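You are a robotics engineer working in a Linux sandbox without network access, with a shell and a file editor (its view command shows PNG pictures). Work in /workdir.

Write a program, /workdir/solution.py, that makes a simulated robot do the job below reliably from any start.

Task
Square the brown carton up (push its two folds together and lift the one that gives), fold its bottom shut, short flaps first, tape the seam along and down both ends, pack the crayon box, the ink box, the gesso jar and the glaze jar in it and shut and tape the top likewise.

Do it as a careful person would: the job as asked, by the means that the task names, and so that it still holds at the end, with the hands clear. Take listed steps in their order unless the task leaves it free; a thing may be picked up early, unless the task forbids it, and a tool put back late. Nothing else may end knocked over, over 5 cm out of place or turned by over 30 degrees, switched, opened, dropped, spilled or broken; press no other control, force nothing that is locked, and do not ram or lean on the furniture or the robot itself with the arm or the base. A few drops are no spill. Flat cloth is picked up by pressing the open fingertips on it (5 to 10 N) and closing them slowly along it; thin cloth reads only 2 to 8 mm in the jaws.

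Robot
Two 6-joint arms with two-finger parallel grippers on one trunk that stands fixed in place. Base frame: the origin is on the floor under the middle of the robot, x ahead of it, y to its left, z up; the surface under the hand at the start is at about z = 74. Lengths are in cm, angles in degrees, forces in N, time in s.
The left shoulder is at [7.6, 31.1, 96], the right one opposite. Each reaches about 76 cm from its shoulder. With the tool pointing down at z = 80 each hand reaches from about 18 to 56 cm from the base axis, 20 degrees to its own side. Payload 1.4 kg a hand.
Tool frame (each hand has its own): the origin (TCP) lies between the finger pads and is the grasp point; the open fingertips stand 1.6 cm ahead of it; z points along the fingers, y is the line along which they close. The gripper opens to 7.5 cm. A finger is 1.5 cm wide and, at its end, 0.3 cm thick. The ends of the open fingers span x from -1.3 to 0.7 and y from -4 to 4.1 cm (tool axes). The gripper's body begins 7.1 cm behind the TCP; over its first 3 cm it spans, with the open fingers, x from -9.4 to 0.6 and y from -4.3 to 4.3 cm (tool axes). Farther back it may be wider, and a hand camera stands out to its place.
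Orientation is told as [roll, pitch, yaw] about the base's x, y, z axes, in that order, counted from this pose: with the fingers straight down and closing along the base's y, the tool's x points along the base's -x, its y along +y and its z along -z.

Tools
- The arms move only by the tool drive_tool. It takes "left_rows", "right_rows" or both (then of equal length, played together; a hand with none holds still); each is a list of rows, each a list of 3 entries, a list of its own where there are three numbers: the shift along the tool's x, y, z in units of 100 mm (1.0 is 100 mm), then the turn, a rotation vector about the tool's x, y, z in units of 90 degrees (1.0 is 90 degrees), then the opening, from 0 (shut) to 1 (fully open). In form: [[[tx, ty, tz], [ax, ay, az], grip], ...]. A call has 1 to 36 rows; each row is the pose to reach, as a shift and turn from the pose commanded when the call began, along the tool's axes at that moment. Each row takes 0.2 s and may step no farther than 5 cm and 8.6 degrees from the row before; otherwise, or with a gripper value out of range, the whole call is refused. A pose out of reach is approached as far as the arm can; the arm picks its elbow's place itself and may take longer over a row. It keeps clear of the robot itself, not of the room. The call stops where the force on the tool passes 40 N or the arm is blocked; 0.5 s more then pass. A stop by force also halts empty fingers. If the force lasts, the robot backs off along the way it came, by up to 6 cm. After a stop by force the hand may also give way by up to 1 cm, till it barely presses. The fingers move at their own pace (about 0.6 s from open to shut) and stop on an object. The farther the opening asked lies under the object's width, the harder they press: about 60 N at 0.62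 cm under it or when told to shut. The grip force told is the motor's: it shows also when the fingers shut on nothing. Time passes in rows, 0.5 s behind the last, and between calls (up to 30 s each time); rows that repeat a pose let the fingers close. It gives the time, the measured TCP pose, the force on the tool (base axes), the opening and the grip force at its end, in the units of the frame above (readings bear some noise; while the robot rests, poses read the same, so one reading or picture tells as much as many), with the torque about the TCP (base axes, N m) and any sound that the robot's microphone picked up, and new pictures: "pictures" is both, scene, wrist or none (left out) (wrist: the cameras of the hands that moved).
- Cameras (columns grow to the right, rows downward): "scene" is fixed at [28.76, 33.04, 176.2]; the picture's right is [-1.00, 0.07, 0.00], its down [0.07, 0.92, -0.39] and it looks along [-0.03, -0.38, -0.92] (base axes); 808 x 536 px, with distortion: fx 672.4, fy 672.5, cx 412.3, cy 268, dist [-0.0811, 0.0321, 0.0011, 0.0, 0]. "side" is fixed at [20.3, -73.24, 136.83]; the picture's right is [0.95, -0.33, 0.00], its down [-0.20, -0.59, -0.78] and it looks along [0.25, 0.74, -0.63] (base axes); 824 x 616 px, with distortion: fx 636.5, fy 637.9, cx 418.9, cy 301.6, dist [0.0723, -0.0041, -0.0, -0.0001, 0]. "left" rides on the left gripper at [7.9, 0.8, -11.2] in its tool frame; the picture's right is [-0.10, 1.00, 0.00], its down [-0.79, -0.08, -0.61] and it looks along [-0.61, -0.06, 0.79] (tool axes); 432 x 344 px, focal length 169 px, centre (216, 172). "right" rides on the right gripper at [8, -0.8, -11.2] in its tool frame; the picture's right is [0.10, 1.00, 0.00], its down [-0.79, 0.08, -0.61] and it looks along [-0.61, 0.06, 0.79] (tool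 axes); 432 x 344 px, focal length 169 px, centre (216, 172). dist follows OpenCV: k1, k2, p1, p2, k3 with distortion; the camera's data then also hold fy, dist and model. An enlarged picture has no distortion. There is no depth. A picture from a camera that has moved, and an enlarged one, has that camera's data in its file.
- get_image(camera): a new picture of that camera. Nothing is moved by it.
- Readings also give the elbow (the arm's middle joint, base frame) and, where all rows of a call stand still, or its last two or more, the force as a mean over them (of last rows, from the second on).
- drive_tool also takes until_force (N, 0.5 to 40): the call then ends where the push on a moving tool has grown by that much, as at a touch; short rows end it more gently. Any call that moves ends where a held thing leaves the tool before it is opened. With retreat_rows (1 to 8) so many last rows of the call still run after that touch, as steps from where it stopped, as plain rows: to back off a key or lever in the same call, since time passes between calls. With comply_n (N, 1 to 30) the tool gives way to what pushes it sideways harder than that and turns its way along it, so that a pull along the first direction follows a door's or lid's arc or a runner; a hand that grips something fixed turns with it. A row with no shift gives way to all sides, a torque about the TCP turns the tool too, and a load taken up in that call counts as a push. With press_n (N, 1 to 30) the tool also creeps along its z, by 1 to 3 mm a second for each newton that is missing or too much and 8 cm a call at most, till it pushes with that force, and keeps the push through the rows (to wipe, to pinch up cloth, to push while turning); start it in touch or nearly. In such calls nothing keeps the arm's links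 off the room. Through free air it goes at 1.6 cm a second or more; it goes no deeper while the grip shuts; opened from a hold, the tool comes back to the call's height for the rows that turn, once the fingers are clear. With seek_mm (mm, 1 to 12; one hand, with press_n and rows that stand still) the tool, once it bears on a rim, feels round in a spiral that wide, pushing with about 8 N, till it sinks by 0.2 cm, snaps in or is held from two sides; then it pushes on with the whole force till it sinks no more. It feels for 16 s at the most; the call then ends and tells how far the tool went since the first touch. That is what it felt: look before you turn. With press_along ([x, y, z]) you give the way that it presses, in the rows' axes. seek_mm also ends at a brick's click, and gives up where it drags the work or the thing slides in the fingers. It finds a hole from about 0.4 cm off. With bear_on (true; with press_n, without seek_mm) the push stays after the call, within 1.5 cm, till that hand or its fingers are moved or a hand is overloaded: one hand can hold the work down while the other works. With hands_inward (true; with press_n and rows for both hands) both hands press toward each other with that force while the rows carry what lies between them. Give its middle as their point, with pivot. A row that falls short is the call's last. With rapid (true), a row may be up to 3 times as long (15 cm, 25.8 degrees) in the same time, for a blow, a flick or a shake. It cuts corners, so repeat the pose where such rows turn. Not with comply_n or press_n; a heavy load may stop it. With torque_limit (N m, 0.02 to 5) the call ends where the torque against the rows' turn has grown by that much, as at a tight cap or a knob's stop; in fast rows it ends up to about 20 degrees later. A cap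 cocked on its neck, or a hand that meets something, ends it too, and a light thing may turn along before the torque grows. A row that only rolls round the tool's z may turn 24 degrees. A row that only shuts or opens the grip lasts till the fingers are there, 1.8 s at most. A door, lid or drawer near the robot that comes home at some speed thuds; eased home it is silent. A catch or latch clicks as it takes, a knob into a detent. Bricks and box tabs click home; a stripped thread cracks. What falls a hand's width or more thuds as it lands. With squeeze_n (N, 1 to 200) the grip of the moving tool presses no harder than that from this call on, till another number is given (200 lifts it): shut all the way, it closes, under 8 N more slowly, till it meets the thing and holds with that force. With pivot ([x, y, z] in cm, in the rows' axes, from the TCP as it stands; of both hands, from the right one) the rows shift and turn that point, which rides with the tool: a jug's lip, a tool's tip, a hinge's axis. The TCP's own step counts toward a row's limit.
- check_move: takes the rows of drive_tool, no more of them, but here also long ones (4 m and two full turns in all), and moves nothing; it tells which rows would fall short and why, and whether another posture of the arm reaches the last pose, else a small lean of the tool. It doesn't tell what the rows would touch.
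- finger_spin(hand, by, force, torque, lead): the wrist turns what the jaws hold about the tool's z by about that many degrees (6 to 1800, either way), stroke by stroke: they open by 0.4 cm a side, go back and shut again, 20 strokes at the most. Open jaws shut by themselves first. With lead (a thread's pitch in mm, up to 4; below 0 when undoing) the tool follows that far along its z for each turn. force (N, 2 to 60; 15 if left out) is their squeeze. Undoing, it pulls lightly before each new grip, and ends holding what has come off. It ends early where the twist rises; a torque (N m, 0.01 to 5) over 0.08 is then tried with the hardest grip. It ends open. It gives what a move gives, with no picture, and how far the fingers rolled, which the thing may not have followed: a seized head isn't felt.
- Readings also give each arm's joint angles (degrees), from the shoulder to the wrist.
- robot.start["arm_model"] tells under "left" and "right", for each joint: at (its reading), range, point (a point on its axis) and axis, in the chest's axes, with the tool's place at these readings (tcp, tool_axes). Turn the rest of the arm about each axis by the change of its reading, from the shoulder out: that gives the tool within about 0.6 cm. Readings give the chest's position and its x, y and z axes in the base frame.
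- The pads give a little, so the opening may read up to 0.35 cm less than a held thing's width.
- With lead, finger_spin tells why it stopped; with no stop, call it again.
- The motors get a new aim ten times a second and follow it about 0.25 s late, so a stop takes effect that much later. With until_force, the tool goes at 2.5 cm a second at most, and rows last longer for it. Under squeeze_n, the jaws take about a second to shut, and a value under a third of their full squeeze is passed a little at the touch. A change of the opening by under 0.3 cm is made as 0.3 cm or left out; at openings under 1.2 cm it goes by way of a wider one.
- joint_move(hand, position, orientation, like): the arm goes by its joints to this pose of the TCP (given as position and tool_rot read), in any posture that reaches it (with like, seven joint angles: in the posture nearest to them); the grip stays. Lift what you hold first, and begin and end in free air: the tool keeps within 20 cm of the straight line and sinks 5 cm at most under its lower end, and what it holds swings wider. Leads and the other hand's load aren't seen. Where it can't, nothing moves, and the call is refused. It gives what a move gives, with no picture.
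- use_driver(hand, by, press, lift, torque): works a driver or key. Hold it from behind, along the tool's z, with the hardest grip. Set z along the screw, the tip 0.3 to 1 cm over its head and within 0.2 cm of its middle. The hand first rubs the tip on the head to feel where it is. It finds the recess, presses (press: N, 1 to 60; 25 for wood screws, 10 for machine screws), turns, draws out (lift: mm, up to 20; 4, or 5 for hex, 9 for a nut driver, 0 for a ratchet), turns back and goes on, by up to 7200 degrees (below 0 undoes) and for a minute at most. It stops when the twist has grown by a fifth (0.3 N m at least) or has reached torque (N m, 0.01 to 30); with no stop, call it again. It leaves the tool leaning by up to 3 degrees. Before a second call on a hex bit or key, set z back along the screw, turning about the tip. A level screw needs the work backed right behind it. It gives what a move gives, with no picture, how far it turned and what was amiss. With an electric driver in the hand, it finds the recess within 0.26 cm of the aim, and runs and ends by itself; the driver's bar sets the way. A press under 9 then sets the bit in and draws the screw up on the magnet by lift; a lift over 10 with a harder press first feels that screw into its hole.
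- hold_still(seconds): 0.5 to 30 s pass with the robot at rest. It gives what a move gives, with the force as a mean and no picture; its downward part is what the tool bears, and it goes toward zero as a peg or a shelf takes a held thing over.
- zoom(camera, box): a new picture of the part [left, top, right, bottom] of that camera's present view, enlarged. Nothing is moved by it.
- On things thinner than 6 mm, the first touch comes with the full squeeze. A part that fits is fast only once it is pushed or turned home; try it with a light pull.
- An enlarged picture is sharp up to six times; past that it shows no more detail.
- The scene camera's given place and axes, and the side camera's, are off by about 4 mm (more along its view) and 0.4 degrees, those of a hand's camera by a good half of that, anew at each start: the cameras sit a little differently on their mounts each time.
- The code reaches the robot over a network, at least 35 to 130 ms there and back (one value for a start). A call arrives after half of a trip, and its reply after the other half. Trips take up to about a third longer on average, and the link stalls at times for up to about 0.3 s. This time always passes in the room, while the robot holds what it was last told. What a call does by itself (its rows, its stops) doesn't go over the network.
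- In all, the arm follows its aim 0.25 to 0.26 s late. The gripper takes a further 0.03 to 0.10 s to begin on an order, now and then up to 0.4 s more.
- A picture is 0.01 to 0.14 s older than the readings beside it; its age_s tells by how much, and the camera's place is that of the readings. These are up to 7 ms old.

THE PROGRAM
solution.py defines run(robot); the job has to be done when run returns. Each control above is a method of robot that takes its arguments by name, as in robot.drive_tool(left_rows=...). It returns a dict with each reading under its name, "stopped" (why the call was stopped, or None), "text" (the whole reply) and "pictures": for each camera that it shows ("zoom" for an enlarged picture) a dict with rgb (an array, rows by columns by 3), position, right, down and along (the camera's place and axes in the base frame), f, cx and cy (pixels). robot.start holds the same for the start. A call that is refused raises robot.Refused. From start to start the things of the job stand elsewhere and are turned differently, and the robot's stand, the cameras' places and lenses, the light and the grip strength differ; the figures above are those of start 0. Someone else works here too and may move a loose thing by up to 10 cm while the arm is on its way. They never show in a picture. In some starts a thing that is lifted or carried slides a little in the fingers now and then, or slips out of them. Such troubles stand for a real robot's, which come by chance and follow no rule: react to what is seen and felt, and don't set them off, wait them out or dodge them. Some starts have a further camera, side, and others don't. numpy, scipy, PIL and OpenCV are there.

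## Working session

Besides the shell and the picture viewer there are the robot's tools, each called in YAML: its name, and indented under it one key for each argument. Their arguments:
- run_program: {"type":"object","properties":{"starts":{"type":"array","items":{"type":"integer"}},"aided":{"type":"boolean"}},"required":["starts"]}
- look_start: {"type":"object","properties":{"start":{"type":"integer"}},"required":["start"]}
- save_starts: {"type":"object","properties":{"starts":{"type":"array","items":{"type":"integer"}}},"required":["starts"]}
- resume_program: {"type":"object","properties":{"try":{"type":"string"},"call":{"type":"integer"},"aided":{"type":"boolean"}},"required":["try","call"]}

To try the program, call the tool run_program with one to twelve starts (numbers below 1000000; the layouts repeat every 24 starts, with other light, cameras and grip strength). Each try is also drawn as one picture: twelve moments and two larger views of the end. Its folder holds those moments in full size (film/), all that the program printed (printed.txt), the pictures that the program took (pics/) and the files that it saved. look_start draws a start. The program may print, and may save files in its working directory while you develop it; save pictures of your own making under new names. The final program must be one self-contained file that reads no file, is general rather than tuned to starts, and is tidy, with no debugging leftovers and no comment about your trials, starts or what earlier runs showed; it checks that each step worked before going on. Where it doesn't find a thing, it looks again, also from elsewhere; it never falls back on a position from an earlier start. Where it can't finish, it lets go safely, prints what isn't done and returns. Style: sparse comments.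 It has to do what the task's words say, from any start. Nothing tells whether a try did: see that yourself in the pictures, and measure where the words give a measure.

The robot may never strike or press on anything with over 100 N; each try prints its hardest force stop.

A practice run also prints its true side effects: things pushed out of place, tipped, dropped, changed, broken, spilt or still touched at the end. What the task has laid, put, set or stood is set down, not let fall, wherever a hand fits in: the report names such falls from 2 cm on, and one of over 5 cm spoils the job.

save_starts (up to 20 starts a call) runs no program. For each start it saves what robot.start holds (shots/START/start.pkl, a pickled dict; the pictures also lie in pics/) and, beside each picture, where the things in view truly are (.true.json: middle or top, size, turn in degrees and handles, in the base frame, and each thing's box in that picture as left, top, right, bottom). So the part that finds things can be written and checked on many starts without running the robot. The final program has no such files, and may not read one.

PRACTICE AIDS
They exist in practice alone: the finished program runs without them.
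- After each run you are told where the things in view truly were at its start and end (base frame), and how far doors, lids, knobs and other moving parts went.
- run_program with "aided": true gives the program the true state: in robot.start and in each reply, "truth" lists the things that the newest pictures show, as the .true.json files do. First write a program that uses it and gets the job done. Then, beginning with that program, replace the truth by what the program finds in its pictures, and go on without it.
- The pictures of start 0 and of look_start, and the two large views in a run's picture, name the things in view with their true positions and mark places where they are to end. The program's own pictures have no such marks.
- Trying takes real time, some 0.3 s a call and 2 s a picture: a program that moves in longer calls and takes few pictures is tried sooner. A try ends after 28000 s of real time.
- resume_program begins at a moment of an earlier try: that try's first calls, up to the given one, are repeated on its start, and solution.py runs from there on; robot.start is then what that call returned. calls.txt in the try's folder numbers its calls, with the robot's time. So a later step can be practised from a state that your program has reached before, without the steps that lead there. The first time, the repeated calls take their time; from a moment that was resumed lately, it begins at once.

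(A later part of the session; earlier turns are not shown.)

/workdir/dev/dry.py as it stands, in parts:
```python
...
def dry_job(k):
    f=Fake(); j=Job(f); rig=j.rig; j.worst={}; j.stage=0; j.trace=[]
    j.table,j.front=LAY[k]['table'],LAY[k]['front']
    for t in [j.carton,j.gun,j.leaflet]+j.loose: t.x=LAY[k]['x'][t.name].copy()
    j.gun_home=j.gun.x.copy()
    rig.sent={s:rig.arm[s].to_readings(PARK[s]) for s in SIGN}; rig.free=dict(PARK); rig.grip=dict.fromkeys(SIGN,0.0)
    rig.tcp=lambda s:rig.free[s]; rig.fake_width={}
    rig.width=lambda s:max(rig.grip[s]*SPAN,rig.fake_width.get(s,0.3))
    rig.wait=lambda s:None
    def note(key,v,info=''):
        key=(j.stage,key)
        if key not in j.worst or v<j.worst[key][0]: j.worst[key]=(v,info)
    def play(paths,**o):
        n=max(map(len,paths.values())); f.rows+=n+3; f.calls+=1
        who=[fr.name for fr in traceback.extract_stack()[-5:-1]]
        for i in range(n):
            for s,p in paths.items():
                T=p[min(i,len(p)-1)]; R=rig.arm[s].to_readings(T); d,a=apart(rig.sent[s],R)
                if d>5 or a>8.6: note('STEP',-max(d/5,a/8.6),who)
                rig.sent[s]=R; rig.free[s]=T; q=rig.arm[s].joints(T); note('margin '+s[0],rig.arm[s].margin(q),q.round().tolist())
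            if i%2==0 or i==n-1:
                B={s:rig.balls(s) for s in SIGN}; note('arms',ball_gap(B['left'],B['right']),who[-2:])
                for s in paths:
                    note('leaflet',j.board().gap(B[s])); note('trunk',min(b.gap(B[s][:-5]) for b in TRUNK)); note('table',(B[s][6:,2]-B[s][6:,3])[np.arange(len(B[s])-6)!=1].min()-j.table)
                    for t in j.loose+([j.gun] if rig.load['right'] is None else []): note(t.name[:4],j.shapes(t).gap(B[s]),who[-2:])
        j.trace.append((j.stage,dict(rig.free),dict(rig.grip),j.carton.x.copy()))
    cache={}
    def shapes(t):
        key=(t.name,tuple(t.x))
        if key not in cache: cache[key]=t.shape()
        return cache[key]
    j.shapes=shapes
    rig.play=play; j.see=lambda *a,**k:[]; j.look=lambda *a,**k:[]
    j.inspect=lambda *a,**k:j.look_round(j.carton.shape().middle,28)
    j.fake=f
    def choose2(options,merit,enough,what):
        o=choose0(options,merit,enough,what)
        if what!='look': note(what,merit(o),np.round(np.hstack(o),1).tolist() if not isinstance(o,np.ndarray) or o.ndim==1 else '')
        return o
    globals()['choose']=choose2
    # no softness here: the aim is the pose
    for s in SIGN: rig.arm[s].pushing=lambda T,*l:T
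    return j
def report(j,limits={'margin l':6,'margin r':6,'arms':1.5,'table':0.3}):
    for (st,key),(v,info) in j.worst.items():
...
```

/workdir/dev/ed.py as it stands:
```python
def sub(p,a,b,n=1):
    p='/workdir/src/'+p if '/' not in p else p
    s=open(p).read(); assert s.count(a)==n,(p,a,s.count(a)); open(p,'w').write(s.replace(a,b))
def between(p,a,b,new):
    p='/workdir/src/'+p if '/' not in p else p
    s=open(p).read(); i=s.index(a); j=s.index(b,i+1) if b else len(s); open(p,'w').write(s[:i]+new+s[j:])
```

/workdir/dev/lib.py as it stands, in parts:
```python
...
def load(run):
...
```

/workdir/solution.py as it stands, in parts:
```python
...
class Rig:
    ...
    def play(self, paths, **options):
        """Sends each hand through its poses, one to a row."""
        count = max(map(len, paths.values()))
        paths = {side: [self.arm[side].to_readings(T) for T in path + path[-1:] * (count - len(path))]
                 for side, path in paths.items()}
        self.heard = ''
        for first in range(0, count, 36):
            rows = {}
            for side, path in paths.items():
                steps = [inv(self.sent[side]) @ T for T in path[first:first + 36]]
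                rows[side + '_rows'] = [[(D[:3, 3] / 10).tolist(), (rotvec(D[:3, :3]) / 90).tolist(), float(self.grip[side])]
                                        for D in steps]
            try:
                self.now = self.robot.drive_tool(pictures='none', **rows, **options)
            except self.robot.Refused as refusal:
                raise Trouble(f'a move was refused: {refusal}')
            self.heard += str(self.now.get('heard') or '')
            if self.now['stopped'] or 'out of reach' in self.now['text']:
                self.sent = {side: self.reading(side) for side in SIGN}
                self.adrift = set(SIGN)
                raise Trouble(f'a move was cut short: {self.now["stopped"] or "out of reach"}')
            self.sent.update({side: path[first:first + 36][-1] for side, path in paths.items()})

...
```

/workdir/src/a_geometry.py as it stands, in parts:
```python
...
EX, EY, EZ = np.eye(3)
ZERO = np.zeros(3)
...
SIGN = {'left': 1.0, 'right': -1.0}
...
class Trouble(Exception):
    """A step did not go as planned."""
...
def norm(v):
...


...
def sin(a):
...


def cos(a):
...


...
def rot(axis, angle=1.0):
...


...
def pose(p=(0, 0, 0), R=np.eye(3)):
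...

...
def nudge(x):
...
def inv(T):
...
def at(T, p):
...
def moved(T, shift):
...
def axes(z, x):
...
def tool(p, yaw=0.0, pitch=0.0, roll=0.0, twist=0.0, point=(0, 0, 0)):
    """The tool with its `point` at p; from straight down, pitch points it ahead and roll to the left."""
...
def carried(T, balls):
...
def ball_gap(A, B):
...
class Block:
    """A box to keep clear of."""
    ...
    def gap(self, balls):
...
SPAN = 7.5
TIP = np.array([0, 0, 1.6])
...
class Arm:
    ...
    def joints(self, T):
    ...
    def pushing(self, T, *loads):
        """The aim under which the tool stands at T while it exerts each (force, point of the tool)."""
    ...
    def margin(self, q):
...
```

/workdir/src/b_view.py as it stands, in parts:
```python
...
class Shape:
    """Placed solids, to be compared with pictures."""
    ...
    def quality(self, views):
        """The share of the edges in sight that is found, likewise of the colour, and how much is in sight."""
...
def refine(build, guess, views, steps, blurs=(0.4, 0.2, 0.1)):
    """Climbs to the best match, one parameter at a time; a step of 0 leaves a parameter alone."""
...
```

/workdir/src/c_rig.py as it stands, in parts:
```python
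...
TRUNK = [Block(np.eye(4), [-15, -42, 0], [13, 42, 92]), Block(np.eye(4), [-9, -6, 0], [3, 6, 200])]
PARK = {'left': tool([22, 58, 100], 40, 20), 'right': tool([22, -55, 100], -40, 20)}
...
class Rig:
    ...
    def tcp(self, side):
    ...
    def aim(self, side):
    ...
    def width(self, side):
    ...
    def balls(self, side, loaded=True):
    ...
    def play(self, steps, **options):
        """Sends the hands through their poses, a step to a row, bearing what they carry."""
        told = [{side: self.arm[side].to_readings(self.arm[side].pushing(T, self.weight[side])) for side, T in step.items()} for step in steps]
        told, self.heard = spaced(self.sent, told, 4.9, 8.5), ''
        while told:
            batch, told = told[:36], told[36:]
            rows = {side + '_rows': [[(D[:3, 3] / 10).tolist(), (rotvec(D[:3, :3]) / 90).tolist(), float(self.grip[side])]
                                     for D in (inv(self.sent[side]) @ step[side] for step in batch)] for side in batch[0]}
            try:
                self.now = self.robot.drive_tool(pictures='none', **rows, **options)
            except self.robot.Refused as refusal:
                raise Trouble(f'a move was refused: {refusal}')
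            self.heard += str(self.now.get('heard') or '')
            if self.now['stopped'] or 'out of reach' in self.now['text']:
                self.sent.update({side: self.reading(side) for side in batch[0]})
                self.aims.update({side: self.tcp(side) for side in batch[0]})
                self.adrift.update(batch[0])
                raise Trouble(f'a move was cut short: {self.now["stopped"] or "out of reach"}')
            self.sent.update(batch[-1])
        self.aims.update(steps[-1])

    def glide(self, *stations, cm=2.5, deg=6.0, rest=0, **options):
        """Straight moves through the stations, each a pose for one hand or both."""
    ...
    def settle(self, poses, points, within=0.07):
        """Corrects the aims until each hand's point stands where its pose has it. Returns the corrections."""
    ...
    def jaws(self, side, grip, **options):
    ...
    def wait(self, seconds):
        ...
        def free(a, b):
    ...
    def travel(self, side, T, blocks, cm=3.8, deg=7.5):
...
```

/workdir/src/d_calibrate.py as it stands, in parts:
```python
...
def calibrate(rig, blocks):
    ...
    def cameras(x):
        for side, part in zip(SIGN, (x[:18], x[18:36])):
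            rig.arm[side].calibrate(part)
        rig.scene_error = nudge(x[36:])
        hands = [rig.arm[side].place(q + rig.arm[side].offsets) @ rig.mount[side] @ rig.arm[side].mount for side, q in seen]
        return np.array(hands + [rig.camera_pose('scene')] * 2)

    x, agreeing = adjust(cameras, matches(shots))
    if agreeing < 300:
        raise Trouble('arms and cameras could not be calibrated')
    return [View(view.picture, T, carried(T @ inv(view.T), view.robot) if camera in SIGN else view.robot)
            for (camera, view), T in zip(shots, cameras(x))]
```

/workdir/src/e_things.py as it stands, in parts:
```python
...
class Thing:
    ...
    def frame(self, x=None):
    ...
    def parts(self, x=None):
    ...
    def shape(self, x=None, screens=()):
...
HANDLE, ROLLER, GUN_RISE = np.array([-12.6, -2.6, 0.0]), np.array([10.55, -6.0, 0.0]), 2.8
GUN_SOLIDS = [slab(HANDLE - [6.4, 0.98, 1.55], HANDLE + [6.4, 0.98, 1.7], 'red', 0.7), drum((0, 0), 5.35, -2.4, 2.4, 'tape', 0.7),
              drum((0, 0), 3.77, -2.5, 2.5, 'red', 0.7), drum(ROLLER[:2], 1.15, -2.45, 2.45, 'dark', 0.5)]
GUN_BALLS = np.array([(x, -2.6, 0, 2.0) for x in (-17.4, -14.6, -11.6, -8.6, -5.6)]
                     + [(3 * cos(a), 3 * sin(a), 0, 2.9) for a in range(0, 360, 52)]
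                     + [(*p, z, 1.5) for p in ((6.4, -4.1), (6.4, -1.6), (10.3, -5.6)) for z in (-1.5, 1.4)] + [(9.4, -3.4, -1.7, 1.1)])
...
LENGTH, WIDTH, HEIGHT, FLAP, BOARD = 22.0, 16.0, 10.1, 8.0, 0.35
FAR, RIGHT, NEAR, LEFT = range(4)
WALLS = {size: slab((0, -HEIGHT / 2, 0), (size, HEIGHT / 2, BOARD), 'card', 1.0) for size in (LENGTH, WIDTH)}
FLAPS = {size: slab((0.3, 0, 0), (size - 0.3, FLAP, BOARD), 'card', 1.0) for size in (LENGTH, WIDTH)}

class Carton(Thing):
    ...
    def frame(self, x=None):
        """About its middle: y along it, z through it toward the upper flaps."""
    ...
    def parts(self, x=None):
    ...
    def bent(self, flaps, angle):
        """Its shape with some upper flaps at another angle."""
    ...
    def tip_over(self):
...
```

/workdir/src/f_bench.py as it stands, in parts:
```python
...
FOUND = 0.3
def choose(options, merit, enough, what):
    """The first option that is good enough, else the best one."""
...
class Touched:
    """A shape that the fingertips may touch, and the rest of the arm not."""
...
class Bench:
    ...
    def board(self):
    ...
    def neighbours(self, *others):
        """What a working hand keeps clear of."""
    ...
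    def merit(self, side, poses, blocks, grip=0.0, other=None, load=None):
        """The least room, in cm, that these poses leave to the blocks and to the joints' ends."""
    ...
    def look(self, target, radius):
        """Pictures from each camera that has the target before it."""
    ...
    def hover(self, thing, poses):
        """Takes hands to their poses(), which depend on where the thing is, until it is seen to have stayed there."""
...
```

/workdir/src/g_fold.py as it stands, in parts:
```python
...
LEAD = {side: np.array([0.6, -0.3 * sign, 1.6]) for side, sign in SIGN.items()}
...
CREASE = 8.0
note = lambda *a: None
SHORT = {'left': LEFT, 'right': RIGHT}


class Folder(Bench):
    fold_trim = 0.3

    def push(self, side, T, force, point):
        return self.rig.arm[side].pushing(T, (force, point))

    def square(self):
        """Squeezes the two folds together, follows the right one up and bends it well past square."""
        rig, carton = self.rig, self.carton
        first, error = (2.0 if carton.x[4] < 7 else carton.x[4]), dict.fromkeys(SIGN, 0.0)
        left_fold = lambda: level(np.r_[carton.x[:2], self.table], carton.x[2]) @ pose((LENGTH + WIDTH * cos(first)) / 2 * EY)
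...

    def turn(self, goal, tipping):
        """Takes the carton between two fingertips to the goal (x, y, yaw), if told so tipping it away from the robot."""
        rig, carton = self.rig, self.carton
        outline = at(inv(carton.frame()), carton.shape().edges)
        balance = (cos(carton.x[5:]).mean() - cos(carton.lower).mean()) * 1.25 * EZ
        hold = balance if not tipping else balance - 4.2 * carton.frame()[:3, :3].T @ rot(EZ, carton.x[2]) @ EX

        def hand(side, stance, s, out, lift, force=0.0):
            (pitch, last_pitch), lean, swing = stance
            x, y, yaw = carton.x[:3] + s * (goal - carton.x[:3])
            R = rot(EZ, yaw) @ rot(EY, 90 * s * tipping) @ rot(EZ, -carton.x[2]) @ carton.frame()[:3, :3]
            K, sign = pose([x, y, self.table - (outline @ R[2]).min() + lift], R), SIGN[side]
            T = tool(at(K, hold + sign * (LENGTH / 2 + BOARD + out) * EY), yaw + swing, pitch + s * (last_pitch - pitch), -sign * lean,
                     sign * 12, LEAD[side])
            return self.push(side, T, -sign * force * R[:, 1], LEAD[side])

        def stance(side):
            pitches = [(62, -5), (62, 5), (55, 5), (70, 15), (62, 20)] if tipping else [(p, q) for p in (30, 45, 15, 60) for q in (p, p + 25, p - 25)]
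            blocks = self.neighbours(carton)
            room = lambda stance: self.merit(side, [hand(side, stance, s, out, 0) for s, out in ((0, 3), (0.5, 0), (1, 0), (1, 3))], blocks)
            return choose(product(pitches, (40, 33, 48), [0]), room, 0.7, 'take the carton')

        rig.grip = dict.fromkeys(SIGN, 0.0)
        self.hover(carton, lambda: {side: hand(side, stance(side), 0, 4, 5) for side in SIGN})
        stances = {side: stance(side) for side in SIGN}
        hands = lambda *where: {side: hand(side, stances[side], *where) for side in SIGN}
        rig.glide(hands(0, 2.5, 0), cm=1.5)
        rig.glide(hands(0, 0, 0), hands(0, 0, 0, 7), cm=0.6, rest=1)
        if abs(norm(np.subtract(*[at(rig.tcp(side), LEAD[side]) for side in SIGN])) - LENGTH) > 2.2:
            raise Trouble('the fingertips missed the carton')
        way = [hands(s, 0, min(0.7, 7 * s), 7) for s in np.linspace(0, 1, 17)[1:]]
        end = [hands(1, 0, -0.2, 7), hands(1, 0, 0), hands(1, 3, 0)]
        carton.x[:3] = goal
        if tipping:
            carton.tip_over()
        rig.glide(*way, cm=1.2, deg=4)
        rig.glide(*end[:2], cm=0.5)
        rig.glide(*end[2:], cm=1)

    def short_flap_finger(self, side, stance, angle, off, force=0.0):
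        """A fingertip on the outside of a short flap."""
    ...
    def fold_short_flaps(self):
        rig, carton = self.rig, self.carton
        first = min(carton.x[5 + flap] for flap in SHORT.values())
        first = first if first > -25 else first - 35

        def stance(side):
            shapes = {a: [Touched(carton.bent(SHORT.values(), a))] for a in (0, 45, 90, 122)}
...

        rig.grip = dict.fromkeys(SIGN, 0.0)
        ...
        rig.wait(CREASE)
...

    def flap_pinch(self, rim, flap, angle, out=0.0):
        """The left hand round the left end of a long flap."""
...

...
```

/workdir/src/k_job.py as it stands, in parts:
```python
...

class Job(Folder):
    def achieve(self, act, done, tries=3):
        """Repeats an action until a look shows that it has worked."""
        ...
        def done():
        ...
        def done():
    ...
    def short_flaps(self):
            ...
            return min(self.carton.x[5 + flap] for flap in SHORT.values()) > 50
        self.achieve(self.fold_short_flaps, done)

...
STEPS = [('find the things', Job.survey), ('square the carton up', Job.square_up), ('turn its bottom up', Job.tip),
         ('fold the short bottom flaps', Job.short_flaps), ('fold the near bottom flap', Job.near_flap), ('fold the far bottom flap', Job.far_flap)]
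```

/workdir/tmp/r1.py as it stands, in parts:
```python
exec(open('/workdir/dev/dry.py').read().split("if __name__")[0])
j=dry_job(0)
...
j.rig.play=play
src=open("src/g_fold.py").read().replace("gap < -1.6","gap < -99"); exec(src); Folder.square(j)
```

```bash
cd /workdir && python3 - <<'E'
exec(open('/workdir/dev/ed.py').read())
sub('c_rig.py',"self.adrift.update(batch[0])","self.adrift = set(SIGN)")
sub('d_calibrate.py',"    if agreeing < 300:","    rig.aims.clear()\n    if agreeing < 300:")
p='g_fold.py'
between(p,"    def turn(","    def flap_pinch(",'''    def turn(self, goal, tipping):
        """Takes the carton between two fingertips to the goal (x, y, yaw), if told so tipping it away from the robot."""
        rig, carton = self.rig, self.carton
        outline = at(inv(carton.frame()), carton.shape().edges)
        balance = (cos(carton.x[5:]).mean() - cos(carton.lower).mean()) * 1.25 * EZ
        hold = balance if not tipping else balance - 4.2 * carton.frame()[:3, :3].T @ rot(EZ, carton.x[2]) @ EX
        squeeze = 7

        def hand(side, stance, s, out, lift, force=0.0):
            (pitch, last_pitch), lean, swing = stance
            x, y, yaw = carton.x[:3] + s * (goal - carton.x[:3])
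            R = rot(EZ, yaw) @ rot(EY, 90 * s * tipping) @ rot(EZ, -carton.x[2]) @ carton.frame()[:3, :3]
            K, sign = pose([x, y, self.table - (outline @ R[2]).min() + lift], R), SIGN[side]
            # Set a little askew, the fingertips keep an untaped carton from folding flat again.
            p = hold + sign * np.array([0.5 * (not self.taped), LENGTH / 2 + BOARD + out, 0])
            T = tool(at(K, p), yaw + swing, pitch + s * (last_pitch - pitch), -sign * lean, sign * 12, LEAD[side])
            return self.push(side, T, -sign * force * R[:, 1], LEAD[side])

        def stance(side):
            pitches = [(62, -5), (62, 5), (55, 5), (70, 15), (62, 20), (62, 30)] if tipping else [(p, q) for p in (30, 45, 15, 60) for q in (p, p + 25, p - 25)]
            blocks, places = self.neighbours(carton), [(0, 4, 4), (0, 3, 0), (1, 3, 0)] + [(s, 0, 0.7, squeeze) for s in np.linspace(0, 1, 5)]
            room = lambda stance: self.merit(side, [hand(side, stance, *place) for place in places], blocks)
            return choose(product(pitches, (40, 33, 48), [0]), room, 0.7, 'take the carton')

        rig.grip = dict.fromkeys(SIGN, 0.0)
        self.hover(carton, lambda: {side: hand(side, stance(side), 0, 4, 4) for side in SIGN})
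        stances = {side: stance(side) for side in SIGN}
        note('stances', *stances.values())
        hands = lambda *where: {side: hand(side, stances[side], *where) for side in SIGN}
        rig.glide(hands(0, 2.5, 0), cm=1.5)
        rig.glide(hands(0, 0, 0), hands(0, 0, 0, squeeze), cm=0.6, rest=1)
        if abs(norm(np.subtract(*[at(rig.tcp(side), LEAD[side]) for side in SIGN])) - LENGTH) > 2.2:
            raise Trouble('the fingertips missed the carton')
        way = [hands(s, 0, min(0.7, 7 * s) * tipping, squeeze) for s in np.linspace(0, 1, 17)[1:]]
        end = [hands(1, 0, -0.2, squeeze), hands(1, 0, 0), hands(1, 3, 0)]
        carton.x[:3] = goal
        if tipping:
            carton.tip_over()
        rig.glide(*way, cm=1.2, deg=4)
        rig.glide(*end[:2], cm=0.5)
        rig.glide(*end[2:], cm=1)

    def bend_short_flaps(self, last, rest):
        """Bends both short flaps to the last angle at once, so that the carton stays put, and lets them spring back."""
        rig, carton = self.rig, self.carton
        angles, face = carton.x[[5 + flap for flap in SHORT]], np.sign(last)
        first = angles.min() - 35 * (angles.min() < -25) if face > 0 else angles.max()

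        def finger(side, stance, angle, off=0.0, up=0.0, force=0.0):
            sign, rim = SIGN[side], carton.rim()
            pitch, lean, across = stance
            lean += np.interp(angle, [-40, 0, 120], [30, 15, 0]) if face > 0 else -10
            along, normal = np.array([0, -sign * sin(angle), cos(angle)]), np.array([0, sign * cos(angle), sin(angle)])
            point = TIP + 0.6 * max(face * sin(angle), 0) * EX
            p = [across, sign * LENGTH / 2, up - BOARD] + 6.3 * along + face * (BOARD + off) * normal
            return self.push(side, rim @ tool(p, 0, pitch, -sign * lean, point=point), -face * force * rim[:3, :3] @ normal, point)

        def stance(side):
            blocks = self.neighbours(carton)
            shapes = {a: blocks + [Touched(carton.bent(SHORT, a))] for a in np.linspace(0, last, 4)}
            room = lambda stance: min(self.merit(side, [finger(side, stance, first, *ready)], blocks),
                                      *(self.merit(side, [finger(side, stance, a)], shapes[a]) for a in shapes))
            return choose(product((30, 22, 38, 46), (17, 25, 33), (1, 2.5, -0.5)), room, 0.4, 'bend the short flaps')

        ready = (1.5, 6) if face < 0 else (4, 0) if first > -25 else (0, 0)
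        rig.grip = dict.fromkeys(SIGN, 0.0)
        self.hover(carton, lambda: {side: finger(side, stance(side), first, *ready) for side in SIGN})
        stances = {side: stance(side) for side in SIGN}
        note('stances', *stances.values())
        fingers = lambda *where: {side: finger(side, stances[side], *where) for side in SIGN}
        sweep = [fingers(a, 0, 0, min(0.04 * abs(a - angles.mean()), 3)) for a in np.arange(last, first, -8 * face)[::-1]]
        rig.glide(fingers(first, ready[0]), *sweep, cm=1.2)
        rig.wait(CREASE)
        rig.glide(*[fingers(a) for a in np.linspace(last, rest - 20 * face, 5)[1:]], fingers(rest - 20 * face, 0, 6), cm=1.5)
        carton.x[[5 + flap for flap in SHORT]] = rest

''')
sub(p,"SHORT = {'left': LEFT, 'right': RIGHT}\n","")
sub(p,"    fold_trim = 0.3\n","    fold_trim, taped = 0.3, False\n")
sub('e_things.py',"FAR, RIGHT, NEAR, LEFT = range(4)\n","FAR, RIGHT, NEAR, LEFT = range(4)\nSHORT, LONG = (LEFT, RIGHT), (NEAR, FAR)\n")
open('src/h_tape.py','w').write('''
# ---------------------------------------------------------------- picking up and taping

# The hand on the gun's handle: the grip to turn it on the table, and the grip to work with.
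TURNING = tool(HANDLE + [3.5, 0, -0.5], pitch=20)
WORKING = pose(HANDLE + [3.5, 0, -0.7], axes([sin(25), 0, -cos(25)], EX))
GUN_WEIGHT, GUN_MIDDLE = 4.8, np.array([-2.6, -1.1, 0])
ROLLER_RADIUS = 1.15


class Taper(Folder):
    def grasp(self, side, thing, grip, width, squeeze):
        """Shuts the jaws on a thing; grip() is the hand's pose for where the thing is now."""
        rig = self.rig
        rig.grip[side] = min(1.0, (width + 3.2) / SPAN)
        self.hover(thing, lambda: {side: moved(grip(), 8 * EZ)})
        T = grip()
        rig.glide({side: moved(T, 2 * EZ)}, cm=1.5)
        rig.settle({side: T}, {side: TIP}, 0.15)
        if not -0.7 < rig.jaws(side, 0.0, squeeze_n=squeeze) - width < 1.6:
            raise Trouble(f'the fingers missed the {thing.name}')

    def let_go(self, side, width, rise=8.0):
        rig = self.rig
        rig.load[side], rig.weight[side] = None, (ZERO, ZERO)
        rig.glide({side: rig.tcp(side)}, rest=1)
        rig.jaws(side, min(1.0, (rig.width(side) + width) / SPAN))
        rig.glide({side: moved(rig.aim(side), rise * EZ)}, cm=1.5)

    def gun_at(self, x=None):
        return self.gun.frame(x) @ pose(GUN_RISE * EZ)

    def slide_gun(self, goal):
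        rig, gun = self.rig, self.gun
        self.grasp('right', gun, lambda: self.gun_at() @ TURNING, 2.0, 200)
        ends = [self.gun_at() @ TURNING, self.gun_at(goal) @ TURNING]
        rig.glide(*[{'right': moved(T, 0.6 * EZ)} for T in ends], {'right': ends[1]}, cm=1, deg=4)
        gun.x = goal.copy()
        self.let_go('right', 3.2)

    def gun_dock(self):
        """A place near the gun's own from which the wrist can take the working grip."""
        gun, others = self.gun, [self.board()] + [thing.shape() for thing in self.loose]
        K = self.carton.frame()
        others.append(Block(K, [-10, -13, -20], [10, 13, 20]))
        pivot = at(self.gun_at(self.gun_home), TURNING[:3, 3])

        def dock(dx, dy, yaw):
            return np.array([*(pivot + [dx, dy, 0] - rot(EZ, yaw) @ TURNING[:3, 3])[:2], yaw, self.table])

        def room(x):
            G = self.gun_at(x)
            hands = [moved(G @ grip, up * EZ) for grip in (TURNING, WORKING) for up in (0, 9)]
            return min(self.merit('right', hands, others, 0.7), at(G, HANDLE)[0] - self.front - 2,
                       *(block.gap(carried(G, GUN_BALLS)) - 1 for block in others))

        docks = [dock(dx, dy, yaw) for dx in (-4, -7, -10, -13, -16, 0) for dy in (0, 3) for yaw in (42, 48, 55, 62)]
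        return choose(docks, room, 1.2, 'turn the tape gun')

    def hold_gun(self, held):
        self.held = held
        self.rig.load['right'] = carried(inv(held), GUN_BALLS)
        self.rig.weight['right'] = (GUN_WEIGHT * EZ, at(inv(held), GUN_MIDDLE))

    def take_gun(self):
        rig = self.rig
        if self.merit('right', [self.gun_at() @ WORKING], []) < 0.5:
            self.slide_gun(self.gun_dock())
        self.grasp('right', self.gun, lambda: self.gun_at() @ WORKING, 2.0, 200)
        self.hold_gun(WORKING)
        T = rig.aim('right')
        rig.glide({'right': moved(T, 2 * EZ)}, cm=0.4, deg=2)
        rig.glide({'right': moved(T, 9 * EZ)}, cm=1.5)

    def gauge_gun(self):
        """Measures how the gun sits in the hand, as the cameras see it."""
        T = self.rig.tcp('right')
        place = lambda x: T @ nudge([0, 0, 0, 0, x[6], 0]) @ inv(self.held) @ nudge(x[:6])
        build = lambda x: Shape([(solid, place(x)) for solid in GUN_SOLIDS], self.carton.parts())
        views = self.look(place(np.zeros(7))[:3, 3], 20)
        x = refine(build, np.zeros(7), views, [1, 1, 1, 3, 3, 3, 4], (0.8, 0.4, 0.2, 0.1))
        note('gauge', x, build(x).quality(views), len(views))
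        if build(x).quality(views)[0] < FOUND:
            raise Trouble('the tape gun is not seen in the hand')
        self.hold_gun(inv(place(x)) @ T)

    def put_gun_down(self):
        rig = self.rig
        T = self.gun_at() @ self.held
        self.travel('right', moved(T, 10 * EZ))
        rig.glide({'right': moved(T, 2 * EZ)}, cm=1.5)
        rig.glide({'right': moved(T, -0.3 * EZ)}, cm=0.4, rest=1)
        self.let_go('right', 3.2)

    def roller(self, y, z, lean, force=(0, 0)):
        """The right hand with the roller at y, z from the middle of the seam, the handle leaning the way of the tape."""
        rim = self.carton.rim()
        T = rim @ pose([0, y, z], rot(EX, -lean) @ axes(-EX, -EZ)) @ pose(-ROLLER) @ self.held
        return {'right': self.push('right', T, rim[:3, 1:3] @ force, at(inv(self.held), ROLLER))}

    def tape(self):
        """Runs tape up the right end, along the seam and down the left end, while the left hand holds the carton down."""
        rig, carton, roller = self.rig, self.carton, self.roller
        end, top, low, press = LENGTH / 2 + BOARD + ROLLER_RADIUS, BOARD + ROLLER_RADIUS, -6.0, 5.0
        corner = TIP + 0.6 * EX
        bear = lambda T, force: {'left': self.push('left', carton.rim() @ T, -force * EZ, corner)}
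        astride = lambda z, force=0.0: bear(tool([0, 5 + 0.4 * max(z - 7, 0), z], -90, 55, point=corner), force)
        aside = lambda z, force=0.0: bear(tool([6.5, 8, z], -140, 50, twist=-30, point=corner), force)

        rig.grip['left'] = 1.0
        self.hover(carton, lambda: {**astride(11), **roller(-end - 6, low, 0)})
        self.gauge_gun()
        rig.glide(astride(7), cm=1.5)
        rig.glide(astride(3, 4), astride(BOARD, 18), cm=0.7, rest=1)
        note('hold', at(inv(carton.rim()) @ rig.tcp('left'), corner))
        rig.glide(roller(-end - 1.5, low, 0), cm=1.5)
        rig.glide(roller(-end, low, 0), roller(-end, low, 0, (press, 0)), cm=0.5, deg=2, rest=2)
        rig.glide(roller(-end, -0.5, 0, (press, 0)), roller(-end, BOARD, 0, (1.5, 0)), roller(-end, top, 0), roller(-LENGTH / 2, top + 0.3, 0),
                  roller(-LENGTH / 2 + 0.5, top, 0, (0, -press)), roller(-3, top, 0, (0.5, -press)), cm=0.6, deg=2)
        rig.glide(astride(BOARD), astride(3), cm=1.5)
        rig.grip['left'] = 0.0
        rig.glide(aside(3), cm=1.5)
        rig.glide(aside(BOARD, 4), aside(BOARD, 22), cm=0.8, rest=1)
        rig.glide(roller(4, top, 30, (0.5, -press)), roller(LENGTH / 2 - 0.5, top, 55, (0.5, -press)), cm=0.7, deg=3)
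        rig.glide(roller(LENGTH / 2 + BOARD, top, 55, (1, -1.5)), roller(end + 0.3, top - 0.3, 55, (1, 0)), roller(end + 0.3, 0, 55),
                  roller(end, -1, 55, (-press, -0.5)), roller(end, low, 55, (-press, -0.5)), cm=0.6, deg=2, rest=1)
        for y, z, lean in ((0.3, 0, 55), (1.5, -1, 50), (2.5, -2, 42), (3.5, -3, 35), (4.5, -3.5, 28), (5.5, -3.5, 20), (6.5, -3.5, 12)):
            rig.glide(roller(end + y, low + z, lean), cm=0.5, deg=2)
            if 'snap' in rig.heard:
                break
        rig.glide(aside(BOARD), aside(4), cm=1.5)
        rig.glide(roller(end + y + 2, low + z, lean), cm=1.5)
        carton.x[5:] = 90
        self.taped = True
''')
p='k_job.py'
sub(p,"class Job(Folder)","class Job(Taper)")
sub(p,"SHORT.values()","SHORT",2)
sub(p,"self.achieve(self.fold_short_flaps, done)","self.achieve(lambda: self.bend_short_flaps(122, 70), done)")
sub(p,"Job.far_flap)]","Job.far_flap),\n         ('take the tape gun', Job.take_gun), ('tape the bottom', Job.tape), ('put the tape gun down', Job.put_gun_down)]")
# dry run
p='/workdir/dev/dry.py'
between(p,"    def play(paths","        j.trace.append",'''    def play(steps,**o):
        n=len(steps); f.rows+=n+3; f.calls+=1; rig.heard='snap'*(f.calls%4==0)
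        who=[fr.name for fr in traceback.extract_stack()[-5:-1]]
        for i,step in enumerate(steps):
            for s,T in step.items():
                rig.free[s]=rig.aims[s]=T; q=rig.arm[s].joints(T); note('margin '+s[0],rig.arm[s].margin(q),[q.round().tolist(),who[-3:]])
            if i%2==0 or i==n-1:
                B={s:rig.balls(s) for s in SIGN}; note('arms',ball_gap(B['left'],B['right']),who[-2:])
                for s in step:
                    note('leaflet',j.board().gap(B[s]),who[-3:]); note('trunk',min(b.gap(B[s][:-5]) for b in TRUNK)); note('table',(B[s][14:,2]-B[s][14:,3]).min()-j.table+0.5,who[-3:])
                    if who[-2] not in ('grasp','let_go','slide_gun','settle','jaws','take_gun','put_gun_down','set_down','lift'):
                        for t in j.loose+([j.gun] if rig.load['right'] is None else []):
                            if t is not getattr(j,'carrying',None): note(t.name[:4],j.shapes(t).gap(B[s]),who[-3:])
''')
sub(p,"    j.fake=f\n","""    j.fake=f; j.gauge_gun=lambda:None
    grasp=j.grasp
    def grasp2(side,thing,grip,width,squeeze):
        rig.fake_width[side]=width; grasp(side,thing,grip,width,squeeze)
    let_go=j.let_go
    def let_go2(side,*a,**k):
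        let_go(side,*a,**k); rig.fake_width[side]=0.3
    j.grasp,j.let_go=grasp2,let_go2
""")
sub(p,"    for s in SIGN: rig.arm[s].pushing=lambda T,*l:T\n","    for s in SIGN: rig.arm[s].pushing=lambda T,*l:T\n    j.achieve=lambda act,done,**k:(act(),done())\n")
sub(p,"rig.free=dict(PARK);","rig.free=dict(PARK); rig.aims=dict(PARK);")
E
cat > dev/harvest.py <<'E'
import pickle,glob,zlib,re
LAY=pickle.load(open('/workdir/tmp/layouts.pkl','rb'))
for f in sorted(glob.glob('/workdir/runs/0[5-9]*/log.pkl')+glob.glob('/workdir/runs/1*/log.pkl')):
    k=int(re.search(r'start(\d+)',f).group(1))%24
    if k in LAY: continue
    m=pickle.load(open(f,'rb'))['marks']
    if 1 not in m: continue
    j=pickle.loads(zlib.decompress(m[1][1]))[3]
    LAY[k]=dict(table=j['table'],front=j['front'],x={t[3]['name']:t[3]['x'] for t in [j['carton'],j['gun'],j['leaflet']]+j['loose']}); print('new',k)
pickle.dump(dict(sorted(LAY.items())),open('/workdir/tmp/layouts.pkl','wb'))
E
ls dev/dry_patch.py; python3 dev/dry.py 8 2>&1 | cut -c1-200
```

```text
0 calls 92 time 244 cpu 3 [ 36. -13.  45.]
    stage 7 trunk -5.5 
    stage 8 margin r -61.0 [[-109.0, -31.0, 88.0, -105.0, 68.0, -179.0], ['put_gun_down', 'travel', 'travel']]
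    stage 8 trunk -4.0 
    stage 8 table -0.0 ['<module>', 'put_gun_down', 'glide']
  TROUBLE 8 the right arm finds no free way
1 calls 86 time 221 cpu 5 [ 43. -12.  45.]
    stage 1 cray 0.2 ['<lambda>', 'square', 'glide']
    stage 1 gess 0.1 ['<lambda>', 'square', 'glide']
    stage 1 tape 0.1 ['<lambda>', 'square', 'glide']
    stage 2 margin r 5.5 [[-7.0, 44.0, 64.0, 82.0, 58.0, -21.0], ['<lambda>', 'turn', 'glide']]
  TROUBLE 3 a pose is out of reach of the left arm
2 calls 28 time 84 cpu 1 [ 48. -12.   0.]
    stage 1 gess -0.3 ['<lambda>', 'square', 'glide']
    stage 1 tape 0.1 ['<lambda>', 'square', 'glide']
  TROUBLE 8 the right arm finds no free way
3 calls 86 time 222 cpu 5 [ 43. -12.  45.]
    stage 2 margin r 5.5 [[-7.0, 44.0, 64.0, 82.0, 58.0, -21.0], ['<lambda>', 'turn', 'glide']]
  TROUBLE 3 a pose is out of reach of the left arm
4 calls 28 time 84 cpu 1 [ 48. -12.   0.]
5 calls 92 time 246 cpu 4 [ 40. -12.  45.]
    stage 1 tape -0.1 ['<lambda>', 'square', 'glide']
    stage 7 trunk -1.5 
    stage 8 margin r -61.3 [[-110.0, -23.0, 92.0, -103.0, 55.0, -179.0], ['put_gun_down', 'travel', 'travel']]
    stage 8 table -0.0 ['<module>', 'put_gun_down', 'glide']
6 calls 92 time 237 cpu 3 [ 42. -12.  45.]
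    stage 1 gess -0.6 ['<lambda>', 'square', 'glide']
    stage 2 margin r 5.5 [[-10.0, 43.0, 68.0, 83.0, 52.0, -25.0], ['<lambda>', 'turn', 'glide']]
    stage 7 trunk -0.0 
    stage 8 table -0.0 ['<module>', 'put_gun_down', 'glide']
7 calls 92 time 241 cpu 4 [ 40. -15.  45.]
    stage 1 gess -0.6 ['<lambda>', 'square', 'glide']
    stage 7 trunk -1.5 
    stage 8 margin r -66.3 [[-123.0, -30.0, 123.0, -154.0, 72.0, -147.0], ['put_gun_down', 'travel', 'travel']]
    stage 8 trunk 0.1 
    stage 8 table -0.0 ['<module>', 'put_gun_down', 'glide']
  TROUBLE 7 a pose is out of reach of the left arm
8 calls 77 time 199 cpu 2 [ 48. -22.  45.]
    stage 1 cray -0.2 ['<lambda>', 'square', 'glide']
    stage 1 gess -0.6 ['<lambda>', 'square', 'glide']
    stage 1 tape 0.1 ['<lambda>', 'square', 'glide']
    stage 2 margin l 5.6 [[28.0, 65.0, 30.0, 61.0, 47.0, 28.0], ['<lambda>', 'turn', 'glide']]
    stage 7 margin r 3.8 [[-19.0, 53.0, 28.0, 56.0, 36.0, -40.0], ['hover', 'travel', 'travel']]
  TROUBLE 8 the right arm finds no free way
9 calls 86 time 220 cpu 5 [ 44. -12.  45.]
    stage 1 gess -0.6 ['<lambda>', 'square', 'glide']
    stage 1 tape -0.1 ['<lambda>', 'square', 'glide']
  TROUBLE 8 the right arm finds no free way
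10 calls 86 time 220 cpu 5 [ 44. -12.  45.]
    stage 1 tape -0.4 ['<lambda>', 'square', 'glide']
11 calls 92 time 238 cpu 5 [ 44. -15.  45.]
    stage 1 gess -0.4 ['<lambda>', 'square', 'glide']
    stage 8 table 0.0 ['<module>', 'put_gun_down', 'glide']ls: cannot access 'dev/dry_patch.py': No such file or directory
```

```bash
cd /workdir && cat > tmp/t3.py <<'E'
exec(open('/workdir/dev/dry.py').read().split("if __name__")[0])
j=dry_job(8); j.hold_gun(WORKING); rig=j.rig; c=j.carton; c.lying=False; c.x[4]=90
for s in SIGN: del rig.arm[s].pushing
end,top=12.5,1.5; corner=TIP+0.6*EX
def R(y,z,l,f=(0,0)):
    T=j.roller(y,z,l,f)['right']; return [j.roller(y,z,l)['right'],rig.arm['right'].pushing(T,rig.weight['right'])]
for lower in (0,90):
  c.lower[:]=lower
  for yaw in (15,25,35,45,55):
    print('lower',lower,'yaw',yaw,' x=',list(range(34,53,2)))
    for y in (-8,-12,-16,-20,-24):
        row=[]
        for x in range(34,53,2):
            c.x[:3]=x,y,yaw
            P=sum([R(-end-4,-6,0),R(-end,-6,0,(5,0)),R(-end,top,0),R(-10,top,0,(0,-5)),R(-3,top,0,(0,-5)),R(4,top,30,(0,-5)),R(10.5,top,55,(0,-5)),R(end+.3,top,55),R(end,-6,55,(-5,0)),R(end+3,-9,40),R(end+5,-9,20),R(end+3,4,20)],[])
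            a=rig.arm['right']; m=min(a.margin(a.joints(T)) for T in P); t=min(min(b.gap(a.balls(a.joints(T),0,rig.load['right'])[:-5]) for b in TRUNK) for T in P[::2])
            Lp=[c.rim()@tool([0,6.6,11],-90,55,point=corner),c.rim()@tool([0,5,.4],-90,55,point=corner),c.rim()@tool([6.5,8,3],-140,50,twist=-30,point=corner)]
            Lp+=[j.push('left',T,-20*EZ,corner) for T in Lp[1:]]
            a=rig.arm['left']; ml=min(a.margin(a.joints(T)) for T in Lp)
            row.append('%3d'%min(m,ml,99) +('l' if ml<m else 'r')+('T' if t<1 else ' '))
        print('  %4d'%y,' '.join(row))
E
python3 tmp/t3.py
```

```text
lower 0 yaw 15  x= [34, 36, 38, 40, 42, 44, 46, 48, 50, 52]
    -8 -10r  -17l  -35l  -50l  -65l  -81l  -98l  -114l  -132l  -150l 
   -12 -11r  -25l  -40l  -55l  -70l  -86l  -103l  -120l  -138l  -156l 
   -16 -17l  -31l  -46l  -61l  -77l  -93l  -110l  -128l  -146l  -164l 
   -20 -29l  -43l  -57l  -71l  -87l  -103l  -120l  -138l  -156l  -175l 
   -24 -45l  -59l  -73l  -87l  -103l  -119l  -135l  -152l  -170l  -188l 
lower 0 yaw 25  x= [34, 36, 38, 40, 42, 44, 46, 48, 50, 52]
    -8   5rT   6rT   5l   -2l  -19l  -34l  -49l  -65l  -81l  -98l 
   -12   5rT   6rT   7l   -3l  -22l  -36l  -52l  -68l  -84l  -101l 
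   -16   5rT   6rT   6l  -18l  -31l  -46l  -61l  -77l  -93l  -110l 
   -20   5rT   7r  -16l  -30l  -44l  -58l  -73l  -89l  -105l  -122l 
   -24   5lT -18l  -31l  -44l  -58l  -73l  -88l  -103l  -120l  -137l 
lower 0 yaw 35  x= [34, 36, 38, 40, 42, 44, 46, 48, 50, 52]
    -8   7rT   9rT  11rT  13rT  15r   12l    2l  -19l  -34l  -50l 
   -12   7rT   9rT  11rT  13rT  16r   12l  -12l  -26l  -41l  -56l 
   -16   7rT   9rT  11rT  14rT  16r    3l  -20l  -35l  -49l  -65l 
   -20   6rT   9rT  11rT  14r    7l  -18l  -32l  -46l  -61l  -76l 
   -24   6rT   8rT  11rT   4l  -19l  -32l  -45l  -60l  -74l  -90l 
lower 0 yaw 45  x= [34, 36, 38, 40, 42, 44, 46, 48, 50, 52]
    -8  10rT  13rT  15rT  18rT  20rT  23r   26r   23l   17l  -10l 
   -12   9rT  12rT  15rT  18rT  21rT  24r   27r   24l   12l  -16l 
   -16   8rT  11rT  14rT  18rT  21rT  25r   28r   18l  -11l  -25l 
   -20   7rT  10rT  14rT  18rT  22rT  26r   19l   -3l  -22l  -36l 
   -24   6rT   9rT  13rT  18rT  22rT  17l  -10l  -23l  -36l  -50l 
lower 0 yaw 55  x= [34, 36, 38, 40, 42, 44, 46, 48, 50, 52]
    -8  14rT  17rT  20rT  23rT  27rT  29rT  18r   -5r   -8r    0r 
   -12  12rT  15rT  19rT  23rT  26rT  26rT  14r   -8r  -10r    2r 
   -16  10rT  14rT  18rT  22rT  26rT  20rT   4r   -5r   -5r  -10r 
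   -20   8rT  11rT  16rT  21rT  21rT   8r   -5r   -9r    2r   -2r 
   -24   5rT   8rT  13rT  14r    4r   -4r   -9r    1r   -4r  -18l 
lower 90 yaw 15  x= [34, 36, 38, 40, 42, 44, 46, 48, 50, 52]
    -8  -9rT   4rT  -3l  -22l  -38l  -54l  -71l  -88l  -106l  -124l 
   -12   5rT   4lT -12l  -27l  -43l  -59l  -76l  -93l  -111l  -130l 
   -16   5rT  -2lT -23l  -38l  -53l  -69l  -85l  -102l  -120l  -138l 
   -20  -3lT -22lT -37l  -51l  -67l  -82l  -99l  -116l  -134l  -152l 
   -24 -25lT -38lT -53l  -67l  -83l  -99l  -115l  -132l  -150l  -168l 
lower 90 yaw 25  x= [34, 36, 38, 40, 42, 44, 46, 48, 50, 52]
    -8   5rT   6rT   7rT   9r    9l   -3l  -24l  -39l  -56l  -73l 
   -12   5rT   6rT   7rT   9r   10l  -16l  -31l  -47l  -63l  -80l 
   -16   5rT   6rT   8rT  10r  -11l  -26l  -41l  -57l  -73l  -90l 
   -20   5rT   7rT   8rT  -8l  -24l  -38l  -53l  -69l  -85l  -102l 
   -24   5rT   7rT -11lT -24l  -38l  -53l  -68l  -83l  -100l  -117l 
lower 90 yaw 35  x= [34, 36, 38, 40, 42, 44, 46, 48, 50, 52]
    -8   7rT   9rT  11rT  13rT  15r   17r   20r   15l  -14l  -30l 
   -12   7rT   9rT  11rT  13rT  16r   18r   21r    5l  -21l  -36l 
   -16   7rT   9rT  11rT  14rT  16r   19r   14l  -15l  -29l  -45l 
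   -20   6rT   9rT  11rT  14rT  17r   17l  -12l  -26l  -41l  -56l 
   -24   6rT   8rT  11rT  15rT  15l  -13l  -26l  -40l  -55l  -70l 
lower 90 yaw 45  x= [34, 36, 38, 40, 42, 44, 46, 48, 50, 52]
    -8  10rT  12rT  15rT  18rT  20rT  23r   26r   29r   32r   26l 
   -12   9rT  12rT  15rT  18rT  21rT  24r   27r   30r   32l   19l 
   -16   8rT  11rT  14rT  18rT  21rT  25r   28r   32r   24l    6l 
   -20   7rT  10rT  14rT  18rT  20rT  22r   23r   24r   10l  -17l 
   -24   6rT   9rT  13rT  14rT  14rT  14r   15r    9l  -17l  -31l 
lower 90 yaw 55  x= [34, 36, 38, 40, 42, 44, 46, 48, 50, 52]
    -8  14rT  17rT  20rT  23rT  27rT  30rT  33r   35r   27r   12r 
   -12  12rT  15rT  19rT  23rT  25rT  26rT  26r   27r   24r    7r 
   -16  10rT  14rT  17rT  17rT  17rT  17rT  18r   18r   18r   -9r 
   -20   8rT  11rT  11rT  10rT   9rT   9rT   9r   10r    4r   -3r 
   -24   5rT   8rT   5rT   3rT   2rT   1rT   1r    2r   -4r   -9r 
```

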